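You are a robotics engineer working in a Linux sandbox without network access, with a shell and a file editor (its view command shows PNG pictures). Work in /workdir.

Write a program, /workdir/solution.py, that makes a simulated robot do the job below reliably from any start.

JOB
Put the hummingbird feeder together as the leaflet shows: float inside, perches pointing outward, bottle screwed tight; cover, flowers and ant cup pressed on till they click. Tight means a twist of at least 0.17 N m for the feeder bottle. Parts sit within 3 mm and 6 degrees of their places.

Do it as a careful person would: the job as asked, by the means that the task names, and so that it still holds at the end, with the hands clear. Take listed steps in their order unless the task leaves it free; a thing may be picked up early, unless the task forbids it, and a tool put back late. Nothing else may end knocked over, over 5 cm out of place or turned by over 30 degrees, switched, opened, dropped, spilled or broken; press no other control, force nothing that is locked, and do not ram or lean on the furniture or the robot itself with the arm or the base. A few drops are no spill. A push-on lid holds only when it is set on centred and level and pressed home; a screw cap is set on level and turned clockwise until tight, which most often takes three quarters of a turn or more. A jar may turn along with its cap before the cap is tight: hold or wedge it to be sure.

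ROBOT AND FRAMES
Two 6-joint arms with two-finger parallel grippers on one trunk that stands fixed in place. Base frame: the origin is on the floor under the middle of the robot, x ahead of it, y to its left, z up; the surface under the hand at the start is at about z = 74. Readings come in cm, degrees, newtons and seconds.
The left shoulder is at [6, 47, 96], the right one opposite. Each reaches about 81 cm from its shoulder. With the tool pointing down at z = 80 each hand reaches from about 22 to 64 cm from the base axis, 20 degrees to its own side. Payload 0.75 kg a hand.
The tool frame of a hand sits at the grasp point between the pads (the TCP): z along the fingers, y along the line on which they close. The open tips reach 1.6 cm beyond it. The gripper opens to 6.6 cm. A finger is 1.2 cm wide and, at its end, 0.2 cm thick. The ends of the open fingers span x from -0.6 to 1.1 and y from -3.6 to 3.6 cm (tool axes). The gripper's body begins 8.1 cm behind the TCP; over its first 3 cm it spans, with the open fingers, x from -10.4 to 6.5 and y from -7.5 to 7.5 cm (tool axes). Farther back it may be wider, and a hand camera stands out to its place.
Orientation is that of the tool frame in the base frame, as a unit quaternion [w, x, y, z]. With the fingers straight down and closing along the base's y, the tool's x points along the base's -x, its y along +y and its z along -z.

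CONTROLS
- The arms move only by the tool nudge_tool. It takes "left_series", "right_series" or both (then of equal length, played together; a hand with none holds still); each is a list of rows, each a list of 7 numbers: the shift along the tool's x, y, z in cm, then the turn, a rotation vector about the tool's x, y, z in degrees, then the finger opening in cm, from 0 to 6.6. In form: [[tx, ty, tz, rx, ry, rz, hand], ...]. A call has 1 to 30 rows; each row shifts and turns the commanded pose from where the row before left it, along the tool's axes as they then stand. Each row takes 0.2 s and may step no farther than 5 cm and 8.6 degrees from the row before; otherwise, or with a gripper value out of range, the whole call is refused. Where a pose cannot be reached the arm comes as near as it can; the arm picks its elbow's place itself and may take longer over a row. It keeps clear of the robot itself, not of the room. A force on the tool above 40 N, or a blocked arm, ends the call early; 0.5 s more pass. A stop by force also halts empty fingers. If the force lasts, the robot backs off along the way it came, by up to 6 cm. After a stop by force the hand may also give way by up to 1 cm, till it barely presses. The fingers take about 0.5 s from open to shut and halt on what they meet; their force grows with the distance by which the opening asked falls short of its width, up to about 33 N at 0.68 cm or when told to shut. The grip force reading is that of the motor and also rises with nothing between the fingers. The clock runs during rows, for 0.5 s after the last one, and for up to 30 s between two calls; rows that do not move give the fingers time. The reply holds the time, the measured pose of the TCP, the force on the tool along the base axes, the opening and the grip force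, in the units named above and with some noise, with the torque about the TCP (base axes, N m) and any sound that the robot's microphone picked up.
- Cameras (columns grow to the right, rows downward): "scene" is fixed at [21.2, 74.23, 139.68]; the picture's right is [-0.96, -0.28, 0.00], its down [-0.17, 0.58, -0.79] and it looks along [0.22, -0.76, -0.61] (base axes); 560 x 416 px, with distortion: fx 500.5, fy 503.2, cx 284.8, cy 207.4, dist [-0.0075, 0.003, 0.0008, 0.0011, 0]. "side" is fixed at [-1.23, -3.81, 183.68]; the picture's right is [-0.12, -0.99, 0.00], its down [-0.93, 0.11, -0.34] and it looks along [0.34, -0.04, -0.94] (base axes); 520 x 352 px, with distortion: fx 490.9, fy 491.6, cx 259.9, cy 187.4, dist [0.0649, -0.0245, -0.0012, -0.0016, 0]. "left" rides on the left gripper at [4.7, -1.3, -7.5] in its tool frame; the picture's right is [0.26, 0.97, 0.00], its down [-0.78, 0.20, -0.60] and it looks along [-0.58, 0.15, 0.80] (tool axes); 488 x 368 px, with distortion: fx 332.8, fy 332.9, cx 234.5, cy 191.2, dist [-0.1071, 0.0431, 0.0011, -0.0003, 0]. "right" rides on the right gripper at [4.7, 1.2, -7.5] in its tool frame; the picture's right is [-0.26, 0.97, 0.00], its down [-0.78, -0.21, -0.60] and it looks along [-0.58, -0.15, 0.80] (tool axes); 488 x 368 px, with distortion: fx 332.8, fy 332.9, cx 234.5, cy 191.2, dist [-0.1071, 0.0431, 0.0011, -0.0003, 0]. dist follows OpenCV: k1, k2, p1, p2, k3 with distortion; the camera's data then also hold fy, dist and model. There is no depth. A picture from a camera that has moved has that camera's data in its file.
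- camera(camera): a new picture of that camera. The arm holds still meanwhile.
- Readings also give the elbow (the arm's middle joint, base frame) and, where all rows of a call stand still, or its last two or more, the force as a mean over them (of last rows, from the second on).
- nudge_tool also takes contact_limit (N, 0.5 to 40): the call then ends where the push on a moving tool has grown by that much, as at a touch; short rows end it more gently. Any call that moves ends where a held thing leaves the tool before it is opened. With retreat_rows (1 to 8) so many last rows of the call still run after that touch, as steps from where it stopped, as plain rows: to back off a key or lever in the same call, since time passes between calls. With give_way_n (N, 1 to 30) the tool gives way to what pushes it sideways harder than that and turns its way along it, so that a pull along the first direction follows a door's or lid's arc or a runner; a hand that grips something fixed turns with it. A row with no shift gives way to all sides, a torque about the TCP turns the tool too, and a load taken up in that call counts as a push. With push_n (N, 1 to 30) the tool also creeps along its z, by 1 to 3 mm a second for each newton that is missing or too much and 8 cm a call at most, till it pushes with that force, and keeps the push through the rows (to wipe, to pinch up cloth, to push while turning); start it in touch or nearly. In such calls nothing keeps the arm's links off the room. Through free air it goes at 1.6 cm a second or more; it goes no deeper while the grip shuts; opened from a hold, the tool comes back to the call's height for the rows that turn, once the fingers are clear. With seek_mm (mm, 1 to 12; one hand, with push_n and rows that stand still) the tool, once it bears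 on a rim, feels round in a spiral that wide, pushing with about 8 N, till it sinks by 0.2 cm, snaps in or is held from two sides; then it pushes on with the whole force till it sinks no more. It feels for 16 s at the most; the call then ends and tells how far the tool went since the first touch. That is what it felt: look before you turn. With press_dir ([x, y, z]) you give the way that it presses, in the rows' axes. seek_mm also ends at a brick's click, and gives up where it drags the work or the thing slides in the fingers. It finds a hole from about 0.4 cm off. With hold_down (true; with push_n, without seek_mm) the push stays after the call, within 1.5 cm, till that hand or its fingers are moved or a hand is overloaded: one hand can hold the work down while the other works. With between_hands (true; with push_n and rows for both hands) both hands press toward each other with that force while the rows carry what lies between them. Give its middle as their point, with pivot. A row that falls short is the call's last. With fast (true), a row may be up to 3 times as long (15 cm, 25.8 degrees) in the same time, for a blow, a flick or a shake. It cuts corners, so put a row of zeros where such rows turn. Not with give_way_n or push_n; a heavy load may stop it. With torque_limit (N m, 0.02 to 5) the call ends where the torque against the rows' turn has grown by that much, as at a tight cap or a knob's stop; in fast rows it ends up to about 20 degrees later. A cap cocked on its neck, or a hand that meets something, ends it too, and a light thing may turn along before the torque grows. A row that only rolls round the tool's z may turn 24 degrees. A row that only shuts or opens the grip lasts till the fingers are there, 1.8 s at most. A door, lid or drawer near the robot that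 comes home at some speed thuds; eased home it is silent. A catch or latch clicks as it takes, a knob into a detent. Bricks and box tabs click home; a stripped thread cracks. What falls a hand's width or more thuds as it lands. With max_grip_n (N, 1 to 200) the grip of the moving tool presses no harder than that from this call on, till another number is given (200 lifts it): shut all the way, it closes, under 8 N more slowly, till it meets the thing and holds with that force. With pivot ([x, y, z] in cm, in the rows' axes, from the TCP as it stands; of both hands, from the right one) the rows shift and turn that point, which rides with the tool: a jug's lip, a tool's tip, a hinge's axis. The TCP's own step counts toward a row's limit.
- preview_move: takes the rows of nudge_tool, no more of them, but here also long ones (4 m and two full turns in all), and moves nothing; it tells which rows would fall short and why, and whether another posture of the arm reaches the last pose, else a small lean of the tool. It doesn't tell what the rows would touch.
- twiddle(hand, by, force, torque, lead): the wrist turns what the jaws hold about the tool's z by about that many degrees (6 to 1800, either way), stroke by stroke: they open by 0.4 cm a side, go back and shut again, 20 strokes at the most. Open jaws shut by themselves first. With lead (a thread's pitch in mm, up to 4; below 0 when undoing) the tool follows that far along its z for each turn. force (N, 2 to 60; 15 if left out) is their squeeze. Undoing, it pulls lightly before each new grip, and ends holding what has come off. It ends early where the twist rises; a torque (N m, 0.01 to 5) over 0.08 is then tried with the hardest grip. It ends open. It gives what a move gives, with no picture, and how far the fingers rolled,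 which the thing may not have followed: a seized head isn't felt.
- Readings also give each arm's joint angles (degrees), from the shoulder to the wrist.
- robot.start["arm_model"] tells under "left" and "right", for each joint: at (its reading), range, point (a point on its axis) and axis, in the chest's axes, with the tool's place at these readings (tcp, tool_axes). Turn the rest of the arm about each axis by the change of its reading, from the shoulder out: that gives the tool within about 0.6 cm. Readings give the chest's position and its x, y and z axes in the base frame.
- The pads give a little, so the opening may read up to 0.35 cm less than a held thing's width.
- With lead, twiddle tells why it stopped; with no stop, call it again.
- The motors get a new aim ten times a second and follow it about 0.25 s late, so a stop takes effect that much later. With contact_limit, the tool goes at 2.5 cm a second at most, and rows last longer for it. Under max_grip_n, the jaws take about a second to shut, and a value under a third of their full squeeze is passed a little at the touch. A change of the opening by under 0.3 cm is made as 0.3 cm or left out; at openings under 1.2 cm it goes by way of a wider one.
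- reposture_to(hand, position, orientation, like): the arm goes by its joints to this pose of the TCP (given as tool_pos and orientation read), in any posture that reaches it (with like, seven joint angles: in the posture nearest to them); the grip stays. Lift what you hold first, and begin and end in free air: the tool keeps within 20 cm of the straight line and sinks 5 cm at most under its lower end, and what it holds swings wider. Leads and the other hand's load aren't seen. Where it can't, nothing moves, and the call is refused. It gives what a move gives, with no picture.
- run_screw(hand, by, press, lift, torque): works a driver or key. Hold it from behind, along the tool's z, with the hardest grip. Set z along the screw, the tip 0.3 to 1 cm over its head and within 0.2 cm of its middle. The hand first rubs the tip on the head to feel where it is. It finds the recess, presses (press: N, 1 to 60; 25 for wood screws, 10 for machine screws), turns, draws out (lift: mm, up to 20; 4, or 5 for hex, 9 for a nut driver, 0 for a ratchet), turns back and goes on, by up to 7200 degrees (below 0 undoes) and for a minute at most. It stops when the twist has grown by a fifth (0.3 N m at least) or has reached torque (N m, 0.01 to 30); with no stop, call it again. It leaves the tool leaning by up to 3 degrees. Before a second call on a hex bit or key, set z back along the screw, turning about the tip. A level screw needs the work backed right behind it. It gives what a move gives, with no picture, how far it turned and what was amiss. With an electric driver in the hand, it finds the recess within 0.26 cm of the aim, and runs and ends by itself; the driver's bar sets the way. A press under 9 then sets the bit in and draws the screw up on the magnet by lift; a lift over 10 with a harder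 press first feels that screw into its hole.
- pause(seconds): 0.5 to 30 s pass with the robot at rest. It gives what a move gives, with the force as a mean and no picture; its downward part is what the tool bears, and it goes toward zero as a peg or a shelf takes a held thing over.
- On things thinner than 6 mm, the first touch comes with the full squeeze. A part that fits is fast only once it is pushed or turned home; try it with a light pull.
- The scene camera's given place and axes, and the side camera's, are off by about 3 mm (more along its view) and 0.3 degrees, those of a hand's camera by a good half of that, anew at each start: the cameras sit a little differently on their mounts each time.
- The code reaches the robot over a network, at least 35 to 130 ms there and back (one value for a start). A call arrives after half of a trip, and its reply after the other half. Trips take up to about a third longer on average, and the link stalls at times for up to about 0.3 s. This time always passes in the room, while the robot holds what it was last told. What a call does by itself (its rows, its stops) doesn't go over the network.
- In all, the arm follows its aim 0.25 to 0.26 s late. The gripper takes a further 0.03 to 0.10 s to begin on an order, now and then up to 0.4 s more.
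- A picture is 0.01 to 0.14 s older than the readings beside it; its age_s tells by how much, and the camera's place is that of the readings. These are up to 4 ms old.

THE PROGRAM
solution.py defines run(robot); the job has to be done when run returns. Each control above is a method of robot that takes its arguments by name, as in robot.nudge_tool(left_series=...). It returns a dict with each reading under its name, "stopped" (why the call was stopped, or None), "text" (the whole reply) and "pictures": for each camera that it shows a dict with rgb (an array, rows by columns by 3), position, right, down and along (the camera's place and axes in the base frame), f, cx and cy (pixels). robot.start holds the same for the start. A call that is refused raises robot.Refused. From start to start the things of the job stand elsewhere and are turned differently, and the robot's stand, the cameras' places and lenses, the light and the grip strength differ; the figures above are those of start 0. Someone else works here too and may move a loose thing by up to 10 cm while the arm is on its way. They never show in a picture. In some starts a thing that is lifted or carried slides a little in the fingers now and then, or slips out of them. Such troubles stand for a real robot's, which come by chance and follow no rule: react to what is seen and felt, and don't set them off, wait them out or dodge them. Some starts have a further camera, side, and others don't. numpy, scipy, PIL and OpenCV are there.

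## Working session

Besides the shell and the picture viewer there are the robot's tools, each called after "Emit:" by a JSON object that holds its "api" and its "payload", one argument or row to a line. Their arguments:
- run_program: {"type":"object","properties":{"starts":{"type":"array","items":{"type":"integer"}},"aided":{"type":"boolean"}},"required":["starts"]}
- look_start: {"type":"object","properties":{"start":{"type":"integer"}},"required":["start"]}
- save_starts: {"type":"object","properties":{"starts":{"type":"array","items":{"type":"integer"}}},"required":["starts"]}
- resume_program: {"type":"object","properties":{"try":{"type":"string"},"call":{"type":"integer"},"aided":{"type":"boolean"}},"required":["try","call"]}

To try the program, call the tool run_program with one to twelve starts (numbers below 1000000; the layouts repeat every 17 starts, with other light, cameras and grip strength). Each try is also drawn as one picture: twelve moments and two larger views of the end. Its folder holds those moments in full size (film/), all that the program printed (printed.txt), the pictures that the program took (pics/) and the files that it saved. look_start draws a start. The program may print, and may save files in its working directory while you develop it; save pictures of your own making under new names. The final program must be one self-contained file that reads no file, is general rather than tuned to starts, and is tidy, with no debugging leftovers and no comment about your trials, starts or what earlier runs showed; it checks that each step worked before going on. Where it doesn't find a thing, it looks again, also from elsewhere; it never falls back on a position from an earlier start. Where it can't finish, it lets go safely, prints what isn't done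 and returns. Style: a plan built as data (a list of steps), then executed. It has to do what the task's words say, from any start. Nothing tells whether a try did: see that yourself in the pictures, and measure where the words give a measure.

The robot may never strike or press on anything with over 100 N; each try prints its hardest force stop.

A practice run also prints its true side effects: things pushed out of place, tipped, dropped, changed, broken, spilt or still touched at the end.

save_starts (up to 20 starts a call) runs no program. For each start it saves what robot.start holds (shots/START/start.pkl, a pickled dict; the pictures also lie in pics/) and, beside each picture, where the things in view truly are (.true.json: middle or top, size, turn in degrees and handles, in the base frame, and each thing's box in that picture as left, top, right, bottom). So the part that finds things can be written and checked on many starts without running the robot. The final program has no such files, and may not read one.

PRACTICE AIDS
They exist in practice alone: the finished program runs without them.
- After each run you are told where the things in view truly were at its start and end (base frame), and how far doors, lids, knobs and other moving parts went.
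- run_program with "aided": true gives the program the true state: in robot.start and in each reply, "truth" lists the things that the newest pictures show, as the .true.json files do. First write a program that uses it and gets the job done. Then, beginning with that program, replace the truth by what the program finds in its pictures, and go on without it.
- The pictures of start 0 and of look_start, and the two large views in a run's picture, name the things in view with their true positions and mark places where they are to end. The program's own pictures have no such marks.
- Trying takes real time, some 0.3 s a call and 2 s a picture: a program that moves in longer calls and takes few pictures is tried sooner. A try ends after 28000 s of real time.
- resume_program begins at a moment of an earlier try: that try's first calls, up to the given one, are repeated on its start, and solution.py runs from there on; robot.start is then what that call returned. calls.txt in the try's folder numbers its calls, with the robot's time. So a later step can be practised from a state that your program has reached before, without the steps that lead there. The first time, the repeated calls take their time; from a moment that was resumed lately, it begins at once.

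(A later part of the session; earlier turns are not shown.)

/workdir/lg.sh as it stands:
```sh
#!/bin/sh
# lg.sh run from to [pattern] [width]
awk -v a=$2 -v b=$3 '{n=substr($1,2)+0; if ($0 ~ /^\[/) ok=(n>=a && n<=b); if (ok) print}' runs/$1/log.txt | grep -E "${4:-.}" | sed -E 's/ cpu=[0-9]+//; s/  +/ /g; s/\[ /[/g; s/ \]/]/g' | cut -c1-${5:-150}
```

Emit:
{"api": "run_program", "payload": {
  "starts": [117,118,119,120,121,122,123,124,125,126,127,130],
  "aided": true
}}

```text
start 117: the program ran to its end; ended at 1171 s after 868 calls; force stops 0; side effects: none; picture: runs/035_start117/film.png
truly, at the start (base frame, cm): feeder base middle [40.0, 9.9, 75.3], turned -92.0 degrees; feeder float middle [55.0, 37.5, 74.9], turned 56.0 degrees; feeder perch middle [25.6, 10.2, 74.5], turned -161.0 degrees; feeder perch middle [23.3, -38.2, 74.5], turned -147.0 degrees; feeder perch middle [28.3, -30.5, 74.5], turned 90.0 degrees; feeder perch middle [21.7, -26.1, 74.5], turned -3.0 degrees; feeder cover middle [32.9, 48.1, 75.5], turned -95.0 degrees; feeder flower middle [49.3, 43.9, 75.2], turned -26.0 degrees; feeder flower middle [33.5, 36.7, 75.2], turned 129.0 degrees; feeder flower middle [48.7, 30.7, 75.2], turned 123.0 degrees; feeder flower middle [29.0, 32.4, 75.2], turned 91.0 degrees; feeder bottle middle [25.9, 22.7, 76.6], turned -98.0 degrees; ant cup middle [52.6, -19.4, 75.9], turned 58.0 degrees; flower block middle [43.5, 34.0, 74.8], turned -90.0 degrees; perch block middle [28.5, -18.0, 74.9], turned -90.0 degrees; feeder leaflet middle [61.9, 9.0, 87.3], turned -90.0 degrees
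truly, at the end (base frame, cm): feeder base middle [47.0, -33.5, 75.3], turned 147.0 degrees; feeder float middle [47.0, -33.5, 75.3], turned 114.0 degrees; feeder perch middle [54.5, -38.3, 75.8], turned -33.0 degrees; feeder perch middle [39.5, -28.7, 75.8], turned 147.0 degrees; feeder perch middle [51.8, -26.0, 75.8], turned 58.0 degrees; feeder perch middle [42.1, -41.0, 75.8], turned -123.0 degrees; feeder cover middle [47.0, -33.5, 77.5], turned 148.0 degrees; feeder flower middle [50.6, -35.7, 77.5], turned 94.0 degrees; feeder flower middle [43.3, -31.3, 77.5], turned -104.0 degrees; feeder flower middle [49.3, -29.9, 77.5], turned -15.0 degrees; feeder flower middle [44.6, -37.1, 77.5], turned 129.0 degrees; feeder bottle middle [47.0, -33.5, 83.5], turned -79.0 degrees; ant cup middle [47.0, -33.5, 90.8], turned 83.0 degrees; flower block middle [43.5, 34.0, 74.8], turned -90.0 degrees
done

start 118: the program ran to its end; ended at 878 s after 653 calls; force stops 0; side effects: none; picture: runs/035_start118/film.png
truly, at the start (base frame, cm): feeder base middle [29.7, 13.5, 75.3], turned 13.0 degrees; feeder perch middle [34.2, -2.6, 75.1], turned 177.0 degrees; feeder perch middle [52.1, -23.1, 74.5], turned 10.0 degrees; feeder perch middle [21.7, -7.2, 74.5], turned -25.0 degrees; feeder perch middle [56.6, -12.1, 74.5], turned -144.0 degrees; feeder cover middle [28.5, 42.0, 75.5], turned -90.0 degrees; feeder flower middle [30.3, 52.0, 75.2], turned 146.0 degrees; feeder flower middle [33.4, 32.6, 75.2], turned -161.0 degrees; feeder flower middle [35.4, 27.6, 75.2], turned -12.0 degrees; feeder flower middle [44.5, 27.4, 75.2], turned 68.0 degrees; feeder bottle middle [27.8, -32.8, 76.6], turned 59.0 degrees; ant cup middle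 [40.6, -16.4, 75.9], turned -3.0 degrees; flower block middle [43.5, 39.0, 74.8], turned -90.0 degrees; perch block middle [28.5, -13.0, 74.9], turned -90.0 degrees; bottle block middle [42.5, -6.0, 74.9], turned -90.0 degrees; feeder leaflet middle [59.5, 19.7, 87.3], turned -88.0 degrees
truly, at the end (base frame, cm): feeder base middle [47.6, -37.1, 75.3], turned 26.0 degrees; feeder perch middle [55.6, -33.2, 75.8], turned 26.0 degrees; feeder perch middle [39.5, -40.9, 75.8], turned -154.0 degrees; feeder perch middle [51.4, -45.2, 75.8], turned -65.0 degrees; feeder perch middle [43.7, -29.1, 75.8], turned 116.0 degrees; feeder cover middle [47.6, -37.1, 77.5], turned 25.0 degrees; feeder flower middle [49.4, -41.1, 77.5], turned -64.0 degrees; feeder flower middle [43.6, -39.0, 77.5], turned -119.0 degrees; feeder flower middle [51.4, -35.3, 77.5], turned -155.0 degrees; feeder flower middle [45.8, -33.3, 77.5], turned -46.0 degrees; feeder bottle middle [47.6, -37.1, 83.5], turned -12.0 degrees; ant cup middle [47.6, -37.1, 90.8], turned -64.0 degrees; flower block middle [43.5, 39.0, 74.8], turned -90.0 degrees
done

start 119: the program ran to its end; ended at 983 s after 671 calls; force stops 0; side effects: none; picture: runs/035_start119/film.png
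truly, at the start (base frame, cm): feeder base middle [45.8, -6.9, 75.3], turned -83.0 degrees; feeder float middle [41.9, 9.2, 74.9], turned 128.0 degrees; feeder perch middle [31.2, -39.0, 74.5], turned -101.0 degrees; feeder perch middle [37.9, -20.2, 74.5], turned 6.0 degrees; feeder perch middle [50.9, -55.8, 74.5], turned -142.0 degrees; feeder perch middle [32.6, -3.4, 74.5], turned 55.0 degrees; feeder cover middle [41.9, 23.2, 75.5], turned 104.0 degrees; feeder flower middle [48.9, 35.3, 75.2], turned 138.0 degrees; feeder flower middle [59.0, 25.7, 75.2], turned 126.0 degrees; feeder flower middle [30.3, 4.8, 75.2], turned 102.0 degrees; feeder flower middle [33.2, 12.2, 75.2], turned -74.0 degrees; feeder bottle middle [54.4, -22.3, 80.3], turned -103.0 degrees; ant cup middle [56.1, -32.6, 75.9], turned 24.0 degrees; perch block middle [38.5, -33.0, 74.9], turned -90.0 degrees; bottle block middle [54.4, -22.3, 74.9], turned -103.0 degrees; flower block middle [53.5, 19.0, 74.8], turned -90.0 degrees
truly, at the end (base frame, cm): feeder base middle [36.4, 9.0, 75.3], turned 146.0 degrees; feeder float middle [36.5, 9.0, 75.3], turned -56.0 degrees; feeder perch middle [43.8, 3.9, 75.8], turned -35.0 degrees; feeder perch middle [41.5, 16.3, 75.8], turned 56.0 degrees; feeder perch middle [31.4, 1.6, 75.8], turned -125.0 degrees; feeder perch middle [29.1, 14.0, 75.8], turned 147.0 degrees; feeder cover middle [36.4, 9.0, 77.5], turned 54.0 degrees; feeder flower middle [39.8, 6.5, 77.5], turned 145.0 degrees; feeder flower middle [39.0, 12.5, 77.5], turned 55.0 degrees; feeder flower middle [33.9, 5.5, 77.5], turned 108.0 degrees; feeder flower middle [32.9, 11.4, 77.5], turned -126.0 degrees; feeder bottle middle [36.4, 9.0, 83.5], turned -110.0 degrees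; ant cup middle [36.4, 9.0, 90.8], turned 176.0 degrees; perch block middle [38.5, -33.0, 74.9], turned -90.0 degrees
done

start 120: the program ran to its end; ended at 894 s after 639 calls; force stops 0; side effects: none; picture: runs/035_start120/film.png
truly, at the start (base frame, cm): feeder base middle [44.1, 11.1, 75.3], turned -143.0 degrees; feeder float middle [28.2, 27.6, 74.9], turned 3.0 degrees; feeder perch middle [39.3, -3.4, 74.5], turned 109.0 degrees; feeder perch middle [31.0, -28.9, 74.5], turned -120.0 degrees; feeder perch middle [37.9, -27.2, 74.5], turned 90.0 degrees; feeder perch middle [26.7, -7.1, 74.5], turned 126.0 degrees; feeder cover middle [35.6, 40.7, 75.5], turned 52.0 degrees; feeder flower middle [49.1, 27.0, 75.2], turned 31.0 degrees; feeder flower middle [59.2, 45.8, 75.2], turned -112.0 degrees; feeder flower middle [38.0, 27.4, 75.2], turned 26.0 degrees; feeder flower middle [41.2, 53.0, 75.2], turned -92.0 degrees; feeder bottle middle [54.2, -16.3, 76.6], turned 53.0 degrees; ant cup middle [41.9, -13.6, 75.9], turned -2.0 degrees; flower block middle [48.5, 39.0, 74.8], turned -90.0 degrees; feeder leaflet middle [66.9, 14.0, 87.3], turned -90.0 degrees; perch block middle [33.5, -13.0, 74.9], turned -90.0 degrees
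truly, at the end (base frame, cm): feeder base middle [48.2, -37.8, 75.3], turned 43.0 degrees; feeder float middle [48.2, -37.8, 75.3], turned 63.0 degrees; feeder perch middle [42.1, -31.4, 75.8], turned 133.0 degrees; feeder perch middle [41.7, -44.0, 75.8], turned -136.0 degrees; feeder perch middle [54.7, -31.8, 75.8], turned 43.0 degrees; feeder perch middle [54.3, -44.3, 75.8], turned -47.0 degrees; feeder cover middle [48.2, -37.8, 77.5], turned -136.0 degrees; feeder flower middle [51.2, -34.9, 77.5], turned -173.0 degrees; feeder flower middle [51.1, -40.9, 77.5], turned 116.0 degrees; feeder flower middle [45.1, -40.8, 77.5], turned 44.0 degrees; feeder flower middle [45.3, -34.8, 77.5], turned -47.0 degrees; feeder bottle middle [48.2, -37.8, 83.5], turned -64.0 degrees; ant cup middle [48.2, -37.8, 90.8], turned 149.0 degrees; flower block middle [48.5, 39.0, 74.8], turned -90.0 degrees
done

start 121: the program ran to its end; ended at 885 s after 680 calls; force stops 0; side effects: none; picture: runs/035_start121/film.png
truly, at the start (base frame, cm): feeder base middle [37.4, 5.3, 75.3], turned -41.0 degrees; feeder float middle [26.9, 22.0, 74.9], turned 103.0 degrees; feeder perch middle [40.2, -13.2, 74.5], turned 153.0 degrees; feeder perch middle [26.5, -42.9, 74.5], turned -131.0 degrees; feeder perch middle [25.3, -23.2, 74.5], turned -164.0 degrees; feeder perch middle [25.5, -16.7, 74.5], turned -143.0 degrees; feeder cover middle [35.4, 36.1, 75.5], turned 20.0 degrees; feeder flower middle [59.1, 37.5, 75.2], turned -178.0 degrees; feeder flower middle [57.1, 33.1, 75.2], turned 2.0 degrees; feeder flower middle [37.0, 49.0, 75.2], turned -70.0 degrees; feeder flower middle [37.4, 22.8, 75.2], turned 157.0 degrees; feeder bottle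 middle [56.5, -25.8, 76.6], turned 93.0 degrees; ant cup middle [42.2, -25.0, 75.9], turned -108.0 degrees; flower block middle [48.5, 29.0, 74.8], turned -90.0 degrees; perch block middle [33.5, -23.0, 74.9], turned -90.0 degrees; bottle block middle [47.5, -16.0, 74.9], turned -90.0 degrees
truly, at the end (base frame, cm): feeder base middle [31.5, -0.3, 75.3], turned -84.0 degrees; feeder float middle [31.4, -0.3, 75.3], turned 139.0 degrees; feeder perch middle [32.4, -9.2, 75.8], turned -84.0 degrees; feeder perch middle [30.6, 8.6, 75.8], turned 96.0 degrees; feeder perch middle [22.6, -1.3, 75.8], turned -174.0 degrees; feeder perch middle [40.4, 0.6, 75.8], turned 5.0 degrees; feeder cover middle [31.5, -0.3, 77.5], turned 96.0 degrees; feeder flower middle [31.1, 4.0, 77.5], turned 7.0 degrees; feeder flower middle [35.7, 0.2, 77.5], turned 114.0 degrees; feeder flower middle [32.0, -4.6, 77.5], turned -12.0 degrees; feeder flower middle [27.2, -0.7, 77.5], turned 79.0 degrees; feeder bottle middle [31.5, -0.3, 83.5], turned 43.0 degrees; ant cup middle [31.5, -0.3, 90.8], turned -22.0 degrees; perch block middle [33.5, -23.0, 74.9], turned -90.0 degrees; flower block middle [48.5, 29.0, 74.8], turned -90.0 degrees
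done

start 122: the program ran to its end; ended at 1030 s after 761 calls; force stops 0; side effects: hum moat is still touched; picture: runs/035_start122/film.png
truly, at the start (base frame, cm): feeder base middle [27.8, 12.6, 75.3], turned 1.0 degrees; feeder float middle [29.3, 37.2, 74.9], turned 129.0 degrees; feeder perch middle [21.7, -19.2, 74.5], turned -53.0 degrees; feeder perch middle [55.5, -17.0, 74.5], turned -7.0 degrees; feeder perch middle [46.9, -27.9, 74.5], turned -38.0 degrees; feeder perch middle [39.5, -28.6, 74.5], turned -76.0 degrees; feeder cover middle [28.5, 48.8, 75.5], turned 169.0 degrees; feeder flower middle [45.6, 24.6, 75.2], turned -152.0 degrees; feeder flower middle [37.1, 34.9, 75.2], turned -82.0 degrees; feeder flower middle [22.1, 24.1, 75.2], turned 88.0 degrees; feeder flower middle [36.0, 24.7, 75.2], turned 11.0 degrees; feeder bottle middle [42.1, -7.7, 80.3], turned -118.0 degrees; ant cup middle [44.5, -17.7, 75.9], turned 115.0 degrees; perch block middle [28.5, -13.0, 74.9], turned -90.0 degrees; flower block middle [43.5, 39.0, 74.8], turned -90.0 degrees; bottle block middle [42.1, -7.7, 74.9], turned -118.0 degrees
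truly, at the end (base frame, cm): feeder base middle [31.4, 10.3, 75.3], turned -120.0 degrees; feeder float middle [31.4, 10.3, 75.3], turned -10.0 degrees; feeder perch middle [35.9, 18.0, 75.8], turned 59.0 degrees; feeder perch middle [23.7, 14.7, 75.8], turned 150.0 degrees; feeder perch middle [39.1, 5.9, 75.8], turned -30.0 degrees; feeder perch middle [27.0, 2.6, 75.8], turned -120.0 degrees; feeder cover middle [31.4, 10.3, 77.5], turned 61.0 degrees; feeder flower middle [35.2, 8.2, 77.5], turned -11.0 degrees; feeder flower middle [33.5, 14.1, 77.5], turned 97.0 degrees; feeder flower middle [27.6, 12.4, 77.5], turned -155.0 degrees; feeder flower middle [29.2, 6.5, 77.5], turned -137.0 degrees; feeder bottle middle [31.4, 10.3, 83.5], turned 72.0 degrees; ant cup middle [45.9, -22.4, 78.7], turned -68.0 degrees; bottle block middle [42.1, -7.6, 74.9], turned -118.0 degrees; perch block middle [28.5, -13.0, 74.9], turned -90.0 degrees; flower block middle [43.5, 39.0, 74.8], turned -90.0 degrees
CRASH press the ant cup on           ^^^^^^^^^^^^^^^^^^^^^^^^^^^^
RuntimeError: enough

start 123: the program ran to its end; ended at 998 s after 748 calls; force stops 0; side effects: none; picture: runs/035_start123/film.png
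truly, at the start (base frame, cm): feeder base middle [43.7, -3.5, 75.3], turned 88.0 degrees; feeder float middle [49.0, 10.8, 74.9], turned -24.0 degrees; feeder perch middle [27.0, 6.6, 74.5], turned -105.0 degrees; feeder perch middle [40.4, -45.3, 74.5], turned 2.0 degrees; feeder perch middle [28.8, -11.8, 74.5], turned 159.0 degrees; feeder perch middle [24.8, -20.8, 74.5], turned 104.0 degrees; feeder cover middle [33.2, 29.7, 75.5], turned -89.0 degrees; feeder flower middle [35.9, 19.2, 75.2], turned 115.0 degrees; feeder flower middle [48.3, 43.5, 75.2], turned 45.0 degrees; feeder flower middle [54.2, 28.2, 75.2], turned -95.0 degrees; feeder flower middle [53.8, 18.9, 75.2], turned -3.0 degrees; feeder bottle middle [43.6, -19.0, 80.3], turned -65.0 degrees; ant cup middle [41.2, -33.1, 75.9], turned 3.0 degrees; flower block middle [48.5, 24.0, 74.8], turned -90.0 degrees; bottle block middle [43.6, -19.0, 74.9], turned -65.0 degrees; perch block middle [33.5, -28.0, 74.9], turned -90.0 degrees
truly, at the end (base frame, cm): feeder base middle [40.4, -3.1, 75.3], turned 80.0 degrees; feeder float middle [40.4, -3.2, 75.3], turned -108.0 degrees; feeder perch middle [49.2, -4.6, 75.8], turned -10.0 degrees; feeder perch middle [38.9, -11.9, 75.8], turned -100.0 degrees; feeder perch middle [41.9, 5.6, 75.8], turned 80.0 degrees; feeder perch middle [31.6, -1.6, 75.8], turned 170.0 degrees; feeder cover middle [40.4, -3.1, 77.5], turned -9.0 degrees; feeder flower middle [39.6, -7.4, 77.5], turned -172.0 degrees; feeder flower middle [41.1, 1.2, 77.5], turned 80.0 degrees; feeder flower middle [44.7, -3.8, 77.5], turned 63.0 degrees; feeder flower middle [36.2, -2.5, 77.5], turned -27.0 degrees; feeder bottle middle [40.4, -3.1, 83.5], turned -27.0 degrees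; ant cup middle [40.4, -3.1, 90.8], turned 66.0 degrees; perch block middle [33.5, -28.0, 74.9], turned -90.0 degrees
done

start 124: the program ran to its end; ended at 914 s after 754 calls; force stops 0; side effects: hum flower block was pushed out of place; hum flower is still touched; picture: runs/035_start124/film.png
truly, at the start (base frame, cm): feeder base middle [52.9, 8.3, 75.3], turned -172.0 degrees; feeder float middle [41.6, 22.5, 74.9], turned -140.0 degrees; feeder perch middle [64.0, -17.1, 74.5], turned 114.0 degrees; feeder perch middle [57.1, -21.2, 74.5], turned 124.0 degrees; feeder perch middle [38.3, 0.5, 74.5], turned 70.0 degrees; feeder perch middle [47.6, -35.5, 74.5], turned -55.0 degrees; feeder cover middle [44.6, 41.2, 75.5], turned 76.0 degrees; feeder flower middle [35.1, 12.9, 75.2], turned 157.0 degrees; feeder flower middle [59.1, 22.1, 75.2], turned -22.0 degrees; feeder flower middle [63.9, 41.1, 75.2], turned 82.0 degrees; feeder flower middle [49.4, 25.3, 75.2], turned 13.0 degrees; feeder bottle middle [58.4, -9.1, 80.3], turned -84.0 degrees; ant cup middle [57.8, -34.9, 75.9], turned -175.0 degrees; flower block middle [58.5, 34.0, 74.8], turned -90.0 degrees; perch block middle [43.5, -18.0, 74.9], turned -90.0 degrees; feeder leaflet middle [75.3, 10.6, 87.3], turned -90.0 degrees
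truly, at the end (base frame, cm): feeder base middle [57.4, 27.7, 76.3], turned 176.0 degrees; feeder float middle [57.3, 27.7, 76.3], turned 114.0 degrees; feeder perch middle [64.0, -17.1, 74.5], turned 114.0 degrees; feeder perch middle [57.1, -21.2, 74.5], turned 124.0 degrees; feeder perch middle [38.3, 0.5, 74.5], turned 70.0 degrees; feeder perch middle [47.6, -35.5, 74.5], turned -55.0 degrees; feeder cover middle [57.1, 27.7, 78.5], turned -4.0 degrees; feeder flower middle [54.3, 48.3, 74.8], turned -32.0 degrees; feeder flower middle [61.2, 20.5, 74.9], turned -23.0 degrees; feeder flower middle [58.9, 30.2, 79.6], turned -129.0 degrees; feeder flower middle [52.9, 28.0, 78.0], turned -41.0 degrees; feeder bottle middle [58.4, -9.1, 80.3], turned -84.0 degrees; ant cup middle [57.8, -34.9, 75.9], turned -175.0 degrees; flower block middle [64.2, 31.7, 74.8], turned -96.0 degrees; feeder leaflet middle [75.6, 10.5, 87.3], turned -91.0 degrees; bottle block middle [58.4, -9.1, 74.9], turned -84.0 degrees
CRASH press flower 2 on           ^^^^^^^^^^^^^^^^^^^^^^^^^^^^
RuntimeError: enough

start 125: the program ran to its end; ended at 828 s after 634 calls; force stops 0; side effects: none; picture: runs/035_start125/film.png
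truly, at the start (base frame, cm): feeder base middle [35.4, -2.6, 75.3], turned -44.0 degrees; feeder float middle [28.2, 24.0, 74.9], turned -13.0 degrees; feeder perch middle [57.5, -25.1, 74.5], turned 6.0 degrees; feeder perch middle [33.6, -45.9, 74.5], turned -98.0 degrees; feeder perch middle [26.7, -18.7, 74.5], turned 174.0 degrees; feeder perch middle [25.7, -40.5, 74.5], turned -120.0 degrees; feeder cover middle [34.7, 36.8, 75.5], turned -164.0 degrees; feeder flower middle [46.2, 37.9, 75.2], turned 45.0 degrees; feeder flower middle [37.6, 14.0, 75.2], turned -71.0 degrees; feeder flower middle [51.7, 11.7, 75.2], turned -112.0 degrees; feeder flower middle [51.8, 3.9, 75.2], turned 110.0 degrees; feeder bottle middle [62.3, -37.2, 76.6], turned -41.0 degrees; ant cup middle [63.9, -27.1, 75.9], turned -175.0 degrees; perch block middle [33.5, -28.0, 74.9], turned -90.0 degrees; bottle block middle [47.5, -21.0, 74.9], turned -90.0 degrees; flower block middle [48.5, 24.0, 74.8], turned -90.0 degrees
truly, at the end (base frame, cm): feeder base middle [34.9, -2.5, 75.3], turned -54.0 degrees; feeder float middle [34.9, -2.5, 75.3], turned 87.0 degrees; feeder perch middle [40.1, -9.7, 75.8], turned -54.0 degrees; feeder perch middle [29.7, 4.6, 75.8], turned 126.0 degrees; feeder perch middle [27.7, -7.8, 75.8], turned -144.0 degrees; feeder perch middle [42.1, 2.7, 75.8], turned 36.0 degrees; feeder cover middle [34.9, -2.5, 77.5], turned -54.0 degrees; feeder flower middle [37.5, -6.0, 77.5], turned 17.0 degrees; feeder flower middle [32.4, 1.0, 77.5], turned 0.0 degrees; feeder flower middle [31.3, -5.1, 77.5], turned -162.0 degrees; feeder flower middle [38.4, 0.0, 77.5], turned 36.0 degrees; feeder bottle middle [34.9, -2.5, 83.5], turned 12.0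 degrees; ant cup middle [34.9, -2.5, 90.8], turned 33.0 degrees; perch block middle [33.5, -28.0, 74.9], turned -90.0 degrees
done

start 126: the program ran to its end; ended at 872 s after 667 calls; force stops 0; side effects: none; picture: runs/035_start126/film.png
truly, at the start (base frame, cm): feeder base middle [46.5, 9.0, 75.3], turned -90.0 degrees; feeder float middle [44.8, 22.1, 74.9], turned 121.0 degrees; feeder perch middle [58.8, 2.5, 74.5], turned 80.0 degrees; feeder perch middle [30.5, 7.1, 74.5], turned 154.0 degrees; feeder perch middle [40.9, -34.8, 74.5], turned 0.0 degrees; feeder perch middle [31.4, -10.5, 74.5], turned 81.0 degrees; feeder cover middle [38.6, 41.4, 75.5], turned -123.0 degrees; feeder flower middle [62.3, 41.3, 75.2], turned 26.0 degrees; feeder flower middle [31.6, 24.5, 75.2], turned -2.0 degrees; feeder flower middle [55.0, 22.3, 75.2], turned -41.0 degrees; feeder flower middle [58.8, 29.8, 75.2], turned -77.0 degrees; feeder bottle middle [70.4, -25.6, 76.6], turned -1.0 degrees; ant cup middle [50.5, -22.3, 75.9], turned 107.0 degrees; flower block middle [53.5, 34.0, 74.8], turned -90.0 degrees; perch block middle [38.5, -18.0, 74.9], turned -90.0 degrees; bottle block middle [52.5, -11.0, 74.9], turned -90.0 degrees
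truly, at the end (base frame, cm): feeder base middle [56.0, -43.5, 75.3], turned 141.0 degrees; feeder perch middle [49.2, -37.9, 75.8], turned 141.0 degrees; feeder perch middle [50.4, -50.4, 75.8], turned -129.0 degrees; feeder perch middle [61.7, -36.5, 75.8], turned 52.0 degrees; feeder perch middle [63.0, -49.1, 75.8], turned -39.0 degrees; feeder cover middle [56.0, -43.5, 77.5], turned 51.0 degrees; feeder flower middle [52.6, -40.8, 77.5], turned -111.0 degrees; feeder flower middle [53.3, -46.7, 77.5], turned 124.0 degrees; feeder flower middle [58.7, -40.1, 77.5], turned 141.0 degrees; feeder flower middle [59.5, -46.2, 77.5], turned -20.0 degrees; feeder bottle middle [56.0, -43.5, 83.5], turned 42.0 degrees; ant cup middle [56.0, -43.5, 90.8], turned 81.0 degrees; flower block middle [53.5, 34.0, 74.8], turned -90.0 degrees
done

start 127: the program ran to its end; ended at 1158 s after 856 calls; force stops 0; side effects: none; picture: runs/035_start127/film.png
truly, at the start (base frame, cm): feeder base middle [41.1, 2.2, 75.3], turned 107.0 degrees; feeder float middle [45.8, 16.4, 74.9], turned 2.0 degrees; feeder perch middle [56.7, 11.2, 74.5], turned 68.0 degrees; feeder perch middle [29.5, -17.9, 75.5], turned -52.0 degrees; feeder perch middle [40.1, -40.4, 74.5], turned 15.0 degrees; feeder perch middle [55.7, -24.3, 74.5], turned 150.0 degrees; feeder cover middle [34.9, 30.4, 75.5], turned -85.0 degrees; feeder flower middle [33.7, 18.0, 75.2], turned 107.0 degrees; feeder flower middle [35.7, 43.8, 75.2], turned -4.0 degrees; feeder flower middle [44.9, 35.3, 75.2], turned -63.0 degrees; feeder flower middle [63.8, 43.9, 75.2], turned -117.0 degrees; feeder bottle middle [57.5, -4.9, 76.6], turned 70.0 degrees; ant cup middle [59.2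, -34.1, 75.9], turned 161.0 degrees; perch block middle [36.4, -22.7, 74.9], turned -89.0 degrees; flower block middle [53.5, 29.0, 74.8], turned -90.0 degrees; bottle block middle [52.5, -16.0, 74.9], turned -90.0 degrees
truly, at the end (base frame, cm): feeder base middle [36.1, 2.7, 75.3], turned 90.0 degrees; feeder perch middle [36.2, 11.6, 75.8], turned 89.0 degrees; feeder perch middle [45.0, 2.7, 75.8], turned 0.0 degrees; feeder perch middle [36.0, -6.2, 75.8], turned -91.0 degrees; feeder perch middle [27.2, 2.8, 75.8], turned -180.0 degrees; feeder cover middle [36.1, 2.7, 77.5], turned 180.0 degrees; feeder flower middle [31.8, 2.8, 77.5], turned 107.0 degrees; feeder flower middle [36.1, 7.0, 77.5], turned 144.0 degrees; feeder flower middle [40.5, 2.7, 77.5], turned 0.0 degrees; feeder flower middle [36.0, -1.6, 77.5], turned -163.0 degrees; feeder bottle middle [36.1, 2.7, 83.5], turned 4.0 degrees; ant cup middle [36.1, 2.7, 90.8], turned -150.0 degrees; perch block middle [36.4, -22.7, 74.9], turned -89.0 degrees; flower block middle [53.5, 29.0, 74.8], turned -90.0 degrees
done

start 130: the program ran to its end; ended at 884 s after 621 calls; force stops 0; side effects: none; picture: runs/035_start130/film.png
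truly, at the start (base frame, cm): feeder base middle [39.2, 1.9, 75.3], turned -136.0 degrees; feeder float middle [36.4, 26.9, 74.9], turned -102.0 degrees; feeder perch middle [38.1, -23.6, 75.3], turned 166.0 degrees; feeder perch middle [60.3, -17.8, 74.5], turned 157.0 degrees; feeder perch middle [36.0, -40.1, 74.5], turned -83.0 degrees; feeder perch middle [53.8, -27.1, 74.5], turned -89.0 degrees; feeder cover middle [32.6, 43.5, 75.5], turned -149.0 degrees; feeder flower middle [26.3, 23.4, 75.2], turned 151.0 degrees; feeder flower middle [57.3, 41.4, 75.2], turned -146.0 degrees; feeder flower middle [24.1, 3.4, 75.2], turned 174.0 degrees; feeder flower middle [37.9, 18.8, 75.2], turned -107.0 degrees; feeder bottle middle [46.1, -15.5, 80.3], turned -90.0 degrees; ant cup middle [45.6, -27.5, 75.9], turned 105.0 degrees; perch block middle [33.8, -22.8, 74.9], turned -100.0 degrees; bottle block middle [46.1, -15.5, 74.9], turned -90.0 degrees; flower block middle [48.5, 29.0, 74.8], turned -90.0 degrees
truly, at the end (base frame, cm): feeder base middle [32.7, 2.6, 75.3], turned 56.0 degrees; feeder float middle [32.7, 2.5, 75.3], turned -98.0 degrees; feeder perch middle [40.0, -2.3, 75.8], turned -33.0 degrees; feeder perch middle [37.6, 10.0, 75.8], turned 57.0 degrees; feeder perch middle [25.2, 7.5, 75.8], turned 146.0 degrees; feeder perch middle [27.7, -4.8, 75.8], turned -123.0 degrees; feeder cover middle [32.7, 2.6, 77.5], turned 146.0 degrees; feeder flower middle [30.3, -1.1, 77.5], turned -88.0 degrees; feeder flower middle [29.1, 4.9, 77.5], turned -88.0 degrees; feeder flower middle [35.0, 6.1, 77.5], turned -123.0 degrees; feeder flower middle [36.2, 0.3, 77.5], turned 92.0 degrees; feeder bottle middle [32.7, 2.6, 83.5], turned 108.0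 degrees; ant cup middle [32.7, 2.6, 90.8], turned 69.0 degrees; flower block middle [48.5, 29.0, 74.8], turned -90.0 degrees; perch block middle [33.8, -22.8, 74.9], turned -100.0 degrees
done
```

```bash
cd /workdir; grep -c PRINT runs/035*/log.txt | tr '\n' ' '; ./lg.sh 035_start122 700 800 "STEP|MOVE|PRINT|locate|measure|sits|grip|send" 230; cat scratch/mix_a.txt | grep -E '!!!|TIGHT'; wc -l scratch/mix_a.txt
```

```text
runs/035_start117/log.txt:2 runs/035_start118/log.txt:0 runs/035_start119/log.txt:0 runs/035_start120/log.txt:0 runs/035_start121/log.txt:0 runs/035_start122/log.txt:4 runs/035_start123/log.txt:0 runs/035_start124/log.txt:7 runs/035_start125/log.txt:1 runs/035_start126/log.txt:0 runs/035_start127/log.txt:2 runs/035_start130/log.txt:0 [702 t=969] measure_held ant cup 0.92/145 [0.01 -0.01 -0.02 -0.37 -0.26 -0.12] ERR [-0.2 -0.1 0.1] tilt 1/0
[709 t=975] locate ant cup True [0.04 -0.11 0.04 0.21 -0.03 0.01] score 0.93 share 0.88 pts 115 ERR [-0.1 -0.1 0.] tilt 0/0
[709 t=975] MOVE next_move 3.3 ant cup right w 4.6 tilts 15 15 from [45.52 -20.63 74.97] up [0. 0. 1.] to [31.31 10.17 88.97] 
[711 t=977] locate ant cup True [-0.02 0.02 0.03 0.64 -0.36 -0.18] score 0.92 share 0.87 pts 129 ERR [-0.1 -0.1 0.1] tilt 1/0
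[714 t=980] locate ant cup True [0. 0.03 0.02 0.86 -0.1 -0.06] score 0.92 share 0.85 pts 279 ERR [-0.1 -0.1 0.1] tilt 2/0
[717 t=983] grip right 4.45 [2.2 2. 2.1] 32.5
[719 t=985] measure_held ant cup 0.89/142 [0.01 0.03 0.07 -1.26 0.27 -0.02] ERR [-0.2 -0.1 0.2] tilt 0/0
[719 t=985] PRINT the right arm has nowhere to look from
[720 t=986] grip right 4.45 [0.8 1.3 -1.6] 33.3
[723 t=988] measure_held ant cup 0.88/141 [-0.03 -0. -0.08 -0.18 0.13 -0.01] ERR [-0.2 -0. 0.1] tilt 2/2
[730 t=995] locate ant cup True [0.1 -0.31 -0.04 0.19 0.02 0.17] score 0.98 share 0.97 pts 112 ERR [-0.1 -0.2 0.] tilt 2/0
[730 t=995] MOVE next_move 3.3 ant cup right w 4.6 tilts 13 15 from [45.59 -20.92 74.97] up [0.02 0.02 1.] to [31.31 10.17 88.97] 
[732 t=997] locate ant cup True [0. -0.02 -0. -0.07 -0.14 -0.11] score 0.93 share 0.87 pts 137 ERR [-0.1 -0.2 0.] tilt 2/0
[735 t=999] locate ant cup True [0.01 0.01 0.01 -0.09 0.36 -0.21] score 0.92 share 0.86 pts 288 ERR [-0.1 -0.2 0.] tilt 2/0
[738 t=1003] grip right 4.45 [-0.8 -0.9 1.5] 32.4
[740 t=1004] measure_held ant cup 0.88/141 [-0.09 0.05 0.06 -1.28 0.2 -0.09] ERR [-0.1 -0.1 0.1] tilt 1/0
[740 t=1004] PRINT the right arm has nowhere to look from
[741 t=1005] grip right 4.45 [1.2 0.9 -2.2] 33.3
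[744 t=1011] measure_held ant cup 0.89/143 [0.01 0.03 0.03 0.21 -0.4 -0.12] ERR [-0.1 -0.2 0.1] tilt 0/0
[751 t=1018] locate ant cup True [0.33 0.05 0.07 0.21 0.21 -0.18] score 0.96 share 0.95 pts 128 ERR [-0.1 -0.2 0.1] tilt 0/0
[751 t=1018] MOVE next_move 3.3 ant cup right w 4.6 tilts 15 15 from [45.82 -22.47 75.] up [0. -0. 1.] to [31.31 10.17 88.97] 
[753 t=1022] locate ant cup True [-0.06 0.04 0.03 0.58 0.71 -0.19] score 0.92 share 0.87 pts 135 ERR [-0.1 -0.2 0.1] tilt 1/0
[756 t=1025] locate ant cup True [-0. -0. -0.01 1. 0.48 -0.13] score 0.81 share 0.84 pts 282 ERR [-0.1 -0.2 0.1] tilt 2/0
[759 t=1028] grip right 4.44 [-2.4 -1.5 0.2] 33.0
[761 t=1030] measure_held ant cup 0.92/146 [0.07 0.06 0.08 -1.54 -0.84 0.14] ERR [-0.1 -0.1 0.1] tilt 1/0
[761 t=1030] PRINT the right arm has nowhere to look from
6 base 49,7 floL30/30 covL8/8 floL7/7 floL7/7 floL7/7 floL15/15 [-135 L 8/8 ->39,4] perR28/10 perR26/26> perR38/0 botR52/38> perR37/15> perL38/0 !!! no move for perch (set perch 4 in, pointing outward) 36s
10 base 39,6 floL0/0 covL7/7 floL0/0 floL8/8 floL7/7 floL0/0 perL23/15 perR38/0 perR7/7> perL28/10 perR7/7> perL28/10 botR45/45 !!! no way in (set the bottle into the neck) 32s
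48 base 37,18 floL15/15 covL7/7 [-7 L 15/15 ->31,12] floL7/7 floL7/7 floL7/7 floL7/7 perR38/0 perR2/2> perR2/2> perR2/2> perR2/2> perR2/2> perR2/2> perR2/2> perR2/2> !!! endless (set perch 2 in, pointing outward) 52s
54 scratch/mix_a.txt
```

```bash
cd /workdir && ./lg.sh 035_start124 130 420 "STEP|MOVE|PRINT|locate feeder|measure_held feeder|grip|send" 200 | head -70
```

```text
[172 t=252] locate feeder True [-0.07 0.08 0.01 0.03 -0.06 0.09] score 0.95 share 0.92 pts 375 ERR [-0.1 0.1 0.] tilt 0/0
[172 t=252] locate feeder True [-0. 0. -0. -0.01 0.01 -0.01] score 0.94 share 0.91 pts 372 ERR [-0.1 0.1 0.] tilt 0/0
[172 t=252] locate feeder True [-0. -0. 0. -0. 0.02 -0.02] score 0.95 share 0.92 pts 374 ERR [-0.1 0.1 0.] tilt 0/0
[172 t=252] STEP 3 stand the feeder where the flowers reach it
[172 t=252] MOVE better_site -18.2 feeder left w 3.9 tilts 15 15 from [53.02 8.37 76.52] up [0. 0. 1.] to [51.2 55.4 74.] 
[174 t=264] locate feeder True [-0.05 -0.01 -0.03 -0.12 0.06 0.07] score 0.94 share 0.90 pts 410 ERR [-0.1 0.1 -0.] tilt 0/0
[177 t=267] locate feeder True [-0. 0. -0.04 0.02 0.09 -0.06] score 0.91 share 0.83 pts 622 ERR [-0.1 0.1 -0.1] tilt 0/0
[182 t=272] grip left 3.91 [0.2 -0.3 0.2] 33.3
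[184 t=273] measure_held feeder 0.60/192 [-0.08 0.01 0.07 0.12 -0.25 -0.24] ERR [-0.1 0.1 0.] tilt 0/0
[185 t=277] send left 18 {} gap 0.0 F [2.1, -0.2, -0.1] T [0.02, 0.07, 0.0] {'stopped': 'stopped in row 11 (left hand): the held thing left the tool; the commanded pose is now the measured one'}
[185 t=277] PRINT the left arm was stopped: stopped in row 11 (left hand): the held thing left the tool; the commanded pose is now the measured one
[186 t=277] grip left 0.0 [2.4 -0.8 0.7] 25.1
[189 t=281] locate feeder False [0. 0. -0.54 -3.85 -0.91 -0.] score 0.51 share 0.24 pts 80 ERR [-0.4 9.2 -2.1] tilt 0/6
[189 t=281] locate feeder False [0. 0. 0. 0. 0. -0.] score 0.51 share 0.24 pts 80 ERR [-0.4 9.2 -2.1] tilt 0/6
[191 t=284] locate feeder True [0.51 -10.73 0.02 -0.03 0.09 3.49] score 0.59 share 0.33 pts 88 ERR [0.1 -1.5 -2.1] tilt 0/6
[193 t=289] locate feeder False [0. 0. -0.02 0.04 -0.09 -0.] score 0.45 share 0.13 pts 98 ERR [0.1 -1.5 -2.1] tilt 0/6
[195 t=294] locate feeder False [0. 0. 0. -0. 0. 0.] score 0.46 share 0.11 pts 100 ERR [0.1 -1.5 -2.1] tilt 0/6
[197 t=300] locate feeder False [0. 0. -0. 0. -0. -0.] score 0.50 share 0.15 pts 136 ERR [0.1 -1.5 -2.1] tilt 0/6
[199 t=302] locate feeder False [0. 0. 0. -0. 0. 0.] score 0.48 share 0.10 pts 91 ERR [0.1 -1.5 -2.1] tilt 0/6
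[201 t=306] locate feeder False [0. 0. -0. 0. -0. 0.] score 0.46 share 0.12 pts 110 ERR [0.1 -1.5 -2.1] tilt 0/6
[203 t=308] locate feeder False [0. 0. 0. -0. 0. -0.] score 0.49 share 0.15 pts 151 ERR [0.1 -1.5 -2.1] tilt 0/6
[203 t=308] PRINT the feeder is not where it was
[205 t=310] locate feeder False [0. 0. -0. 0. -0. 0.] score 0.51 share 0.22 pts 98 ERR [0.1 -1.5 -2.1] tilt 0/6
[207 t=312] locate feeder False [0. 0. 0. -0. 0. -0.] score 0.53 share 0.22 pts 195 ERR [0.1 -1.5 -2.1] tilt 0/6
[209 t=317] locate feeder False [0. 0. -0. 0. -0. 0.] score 0.52 share 0.20 pts 178 ERR [0.1 -1.5 -2.1] tilt 0/6
[211 t=320] locate feeder False [0. 0. 0. -0. 0. 0.] score 0.50 share 0.16 pts 157 ERR [0.1 -1.5 -2.1] tilt 0/6
[213 t=323] locate feeder False [0. 0. -0. 0. -0. -0.] score 0.50 share 0.14 pts 136 ERR [0.1 -1.5 -2.1] tilt 0/6
[215 t=327] locate feeder False [0. 0. 0. -0. 0. -0.] score 0.44 share 0.09 pts 84 ERR [0.1 -1.5 -2.1] tilt 0/6
[217 t=329] locate feeder False [0. 0. -0. 0. -0. 0.] score 0.49 share 0.16 pts 135 ERR [0.1 -1.5 -2.1] tilt 0/6
[219 t=330] locate feeder False [0. 0. 0. -0. 0. -0.] score 0.50 share 0.14 pts 122 ERR [0.1 -1.5 -2.1] tilt 0/6
[219 t=330] PRINT the feeder is not where it was
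[221 t=332] locate feeder False [0. 0. -0. 0. -0. 0.] score 0.51 share 0.19 pts 91 ERR [0.1 -1.5 -2.1] tilt 0/6
[223 t=336] locate feeder True [-0.06 1.34 1.17 -0.16 0.18 1.4] score 0.55 share 0.22 pts 206 ERR [0.1 -0.1 -0.9] tilt 0/6
[223 t=336] MOVE better_site -6.9 feeder left w 3.9 tilts 15 15 from [58.47 28.66 77.68] up [-0. -0. 1.] to [51.2 55.4 74.] 
[225 t=352] locate feeder False [0. 0. -1.17 0.16 -0.18 0.] score 0.47 share 0.11 pts 51 ERR [0.1 -0.1 -2.1] tilt 0/6
[228 t=355] locate feeder True [-0.08 1.09 0.36 -0.02 0.11 4.96] score 0.55 share 0.26 pts 108 ERR [-0. 0.9 -1.7] tilt 0/6
[228 t=355] MOVE better_site -4.9 feeder left w 3.9 tilts 15 15 from [58.39 29.74 76.87] up [-0. -0. 1.] to [51.2 55.4 74.] 
[228 t=355] STEP 4 press flower 1 on
[228 t=355] MOVE next_move 0.7 flower left w 2.48 tilts 7 7 from [49.52 25.28 75.23] up [-0. -0. 1.] to [54.1 30.02 76.54] 
[235 t=374] grip left 2.31 [0.7 -0.5 0.5] 33.0
[239 t=377] locate feeder False [0. 0. -0.36 0.02 -0.11 -0.] score 0.50 share 0.15 pts 43 ERR [-0. 0.9 -2.1] tilt 0/6
[241 t=382] locate feeder True [-0.1 -1.33 0.03 0.13 0.13 -3.37] score 0.57 share 0.26 pts 110 ERR [-0.1 -0.4 -2.1] tilt 0/6
[243 t=387] locate feeder False [0. 0. -0.03 -0.14 -0.13 0.] score 0.45 share 0.17 pts 33 ERR [-0.1 -0.4 -2.1] tilt 0/6
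[245 t=390] locate feeder True [0.54 1.04 0.33 0.06 -0.01 2.88] score 0.60 share 0.29 pts 113 ERR [0.4 0.6 -1.8] tilt 0/6
[247 t=392] locate feeder False [0. 0. -0.33 -0.06 0.01 -0.] score 0.55 share 0.27 pts 103 ERR [0.4 0.6 -2.1] tilt 0/6
[249 t=395] locate feeder False [0. 0. 0. 0. -0. -0.] score 0.52 share 0.17 pts 59 ERR [0.4 0.6 -2.1] tilt 0/6
[251 t=400] locate feeder True [-0.25 -0.51 1.45 -0.14 -0.23 -1.54] score 0.64 share 0.32 pts 196 ERR [0.2 0.1 -0.7] tilt 0/6
[253 t=404] locate feeder False [0. 0. -1.45 0.14 0.22 0.] score 0.55 share 0.27 pts 82 ERR [0.2 0.1 -2.1] tilt 0/6
[255 t=407] locate feeder True [0.13 0.96 0.23 0.07 0.02 1.97] score 0.60 share 0.29 pts 88 ERR [0.3 1.1 -1.9] tilt 0/6
[258 t=410] locate feeder True [-0.21 -0.84 -0.06 0.02 -0.02 -1.67] score 0.66 share 0.37 pts 75 ERR [-0. 0.3 -2.] tilt 0/15
[270 t=421] locate feeder True [-0.19 -0. -0.08 -0.03 0.09 5.99] score 0.56 share 0.26 pts 76 ERR [0.4 0.7 -1.5] tilt 0/0
[273 t=423] locate feeder True [-0.62 -0.46 0.23 0. -0.02 -1.15] score 0.63 share 0.37 pts 100 ERR [-0.1 0.2 -1.4] tilt 0/12
[361 t=501] locate feeder True [-0.47 -0.18 0.07 0.05 -0.07 0.2] score 0.64 share 0.40 pts 190 ERR [-0.2 0. -1.] tilt 0/10
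[364 t=504] locate feeder True [0.05 -0. -0.02 -0.02 -0.05 -0.5] score 0.67 share 0.46 pts 160 ERR [-0.2 -0. -1.] tilt 0/10
[390 t=529] STEP 5 press flower 2 on
[390 t=529] MOVE next_move 1.0 flower left w 2.48 tilts 8 7 from [64.03 41.07 75.23] up [0. -0. 1.] to [57.31 32.7 76.55] 
[398 t=538] grip left 2.31 [-4.2 0.6 -0.2] 33.0
[402 t=544] locate feeder False [0. 0. -0.38 -0.09 0.04 -0.] score 0.53 share 0.20 pts 66 ERR [-0.2 0. -1.4] tilt 0/10
[404 t=547] locate feeder True [0.26 -0.28 0.01 0. -0.11 -4.8] score 0.62 share 0.35 pts 109 ERR [0.1 -0.3 -1.4] tilt 0/10
[406 t=549] locate feeder True [-0.16 0.52 0.61 -0.18 0.18 -3.44] score 0.56 share 0.22 pts 79 ERR [-0.1 0.2 -0.8] tilt 0/10
[409 t=551] locate feeder False [0. 0. -0.63 0.19 -0.08 -0.] score 0.53 share 0.17 pts 63 ERR [-0.1 0.2 -1.4] tilt 0/10
```

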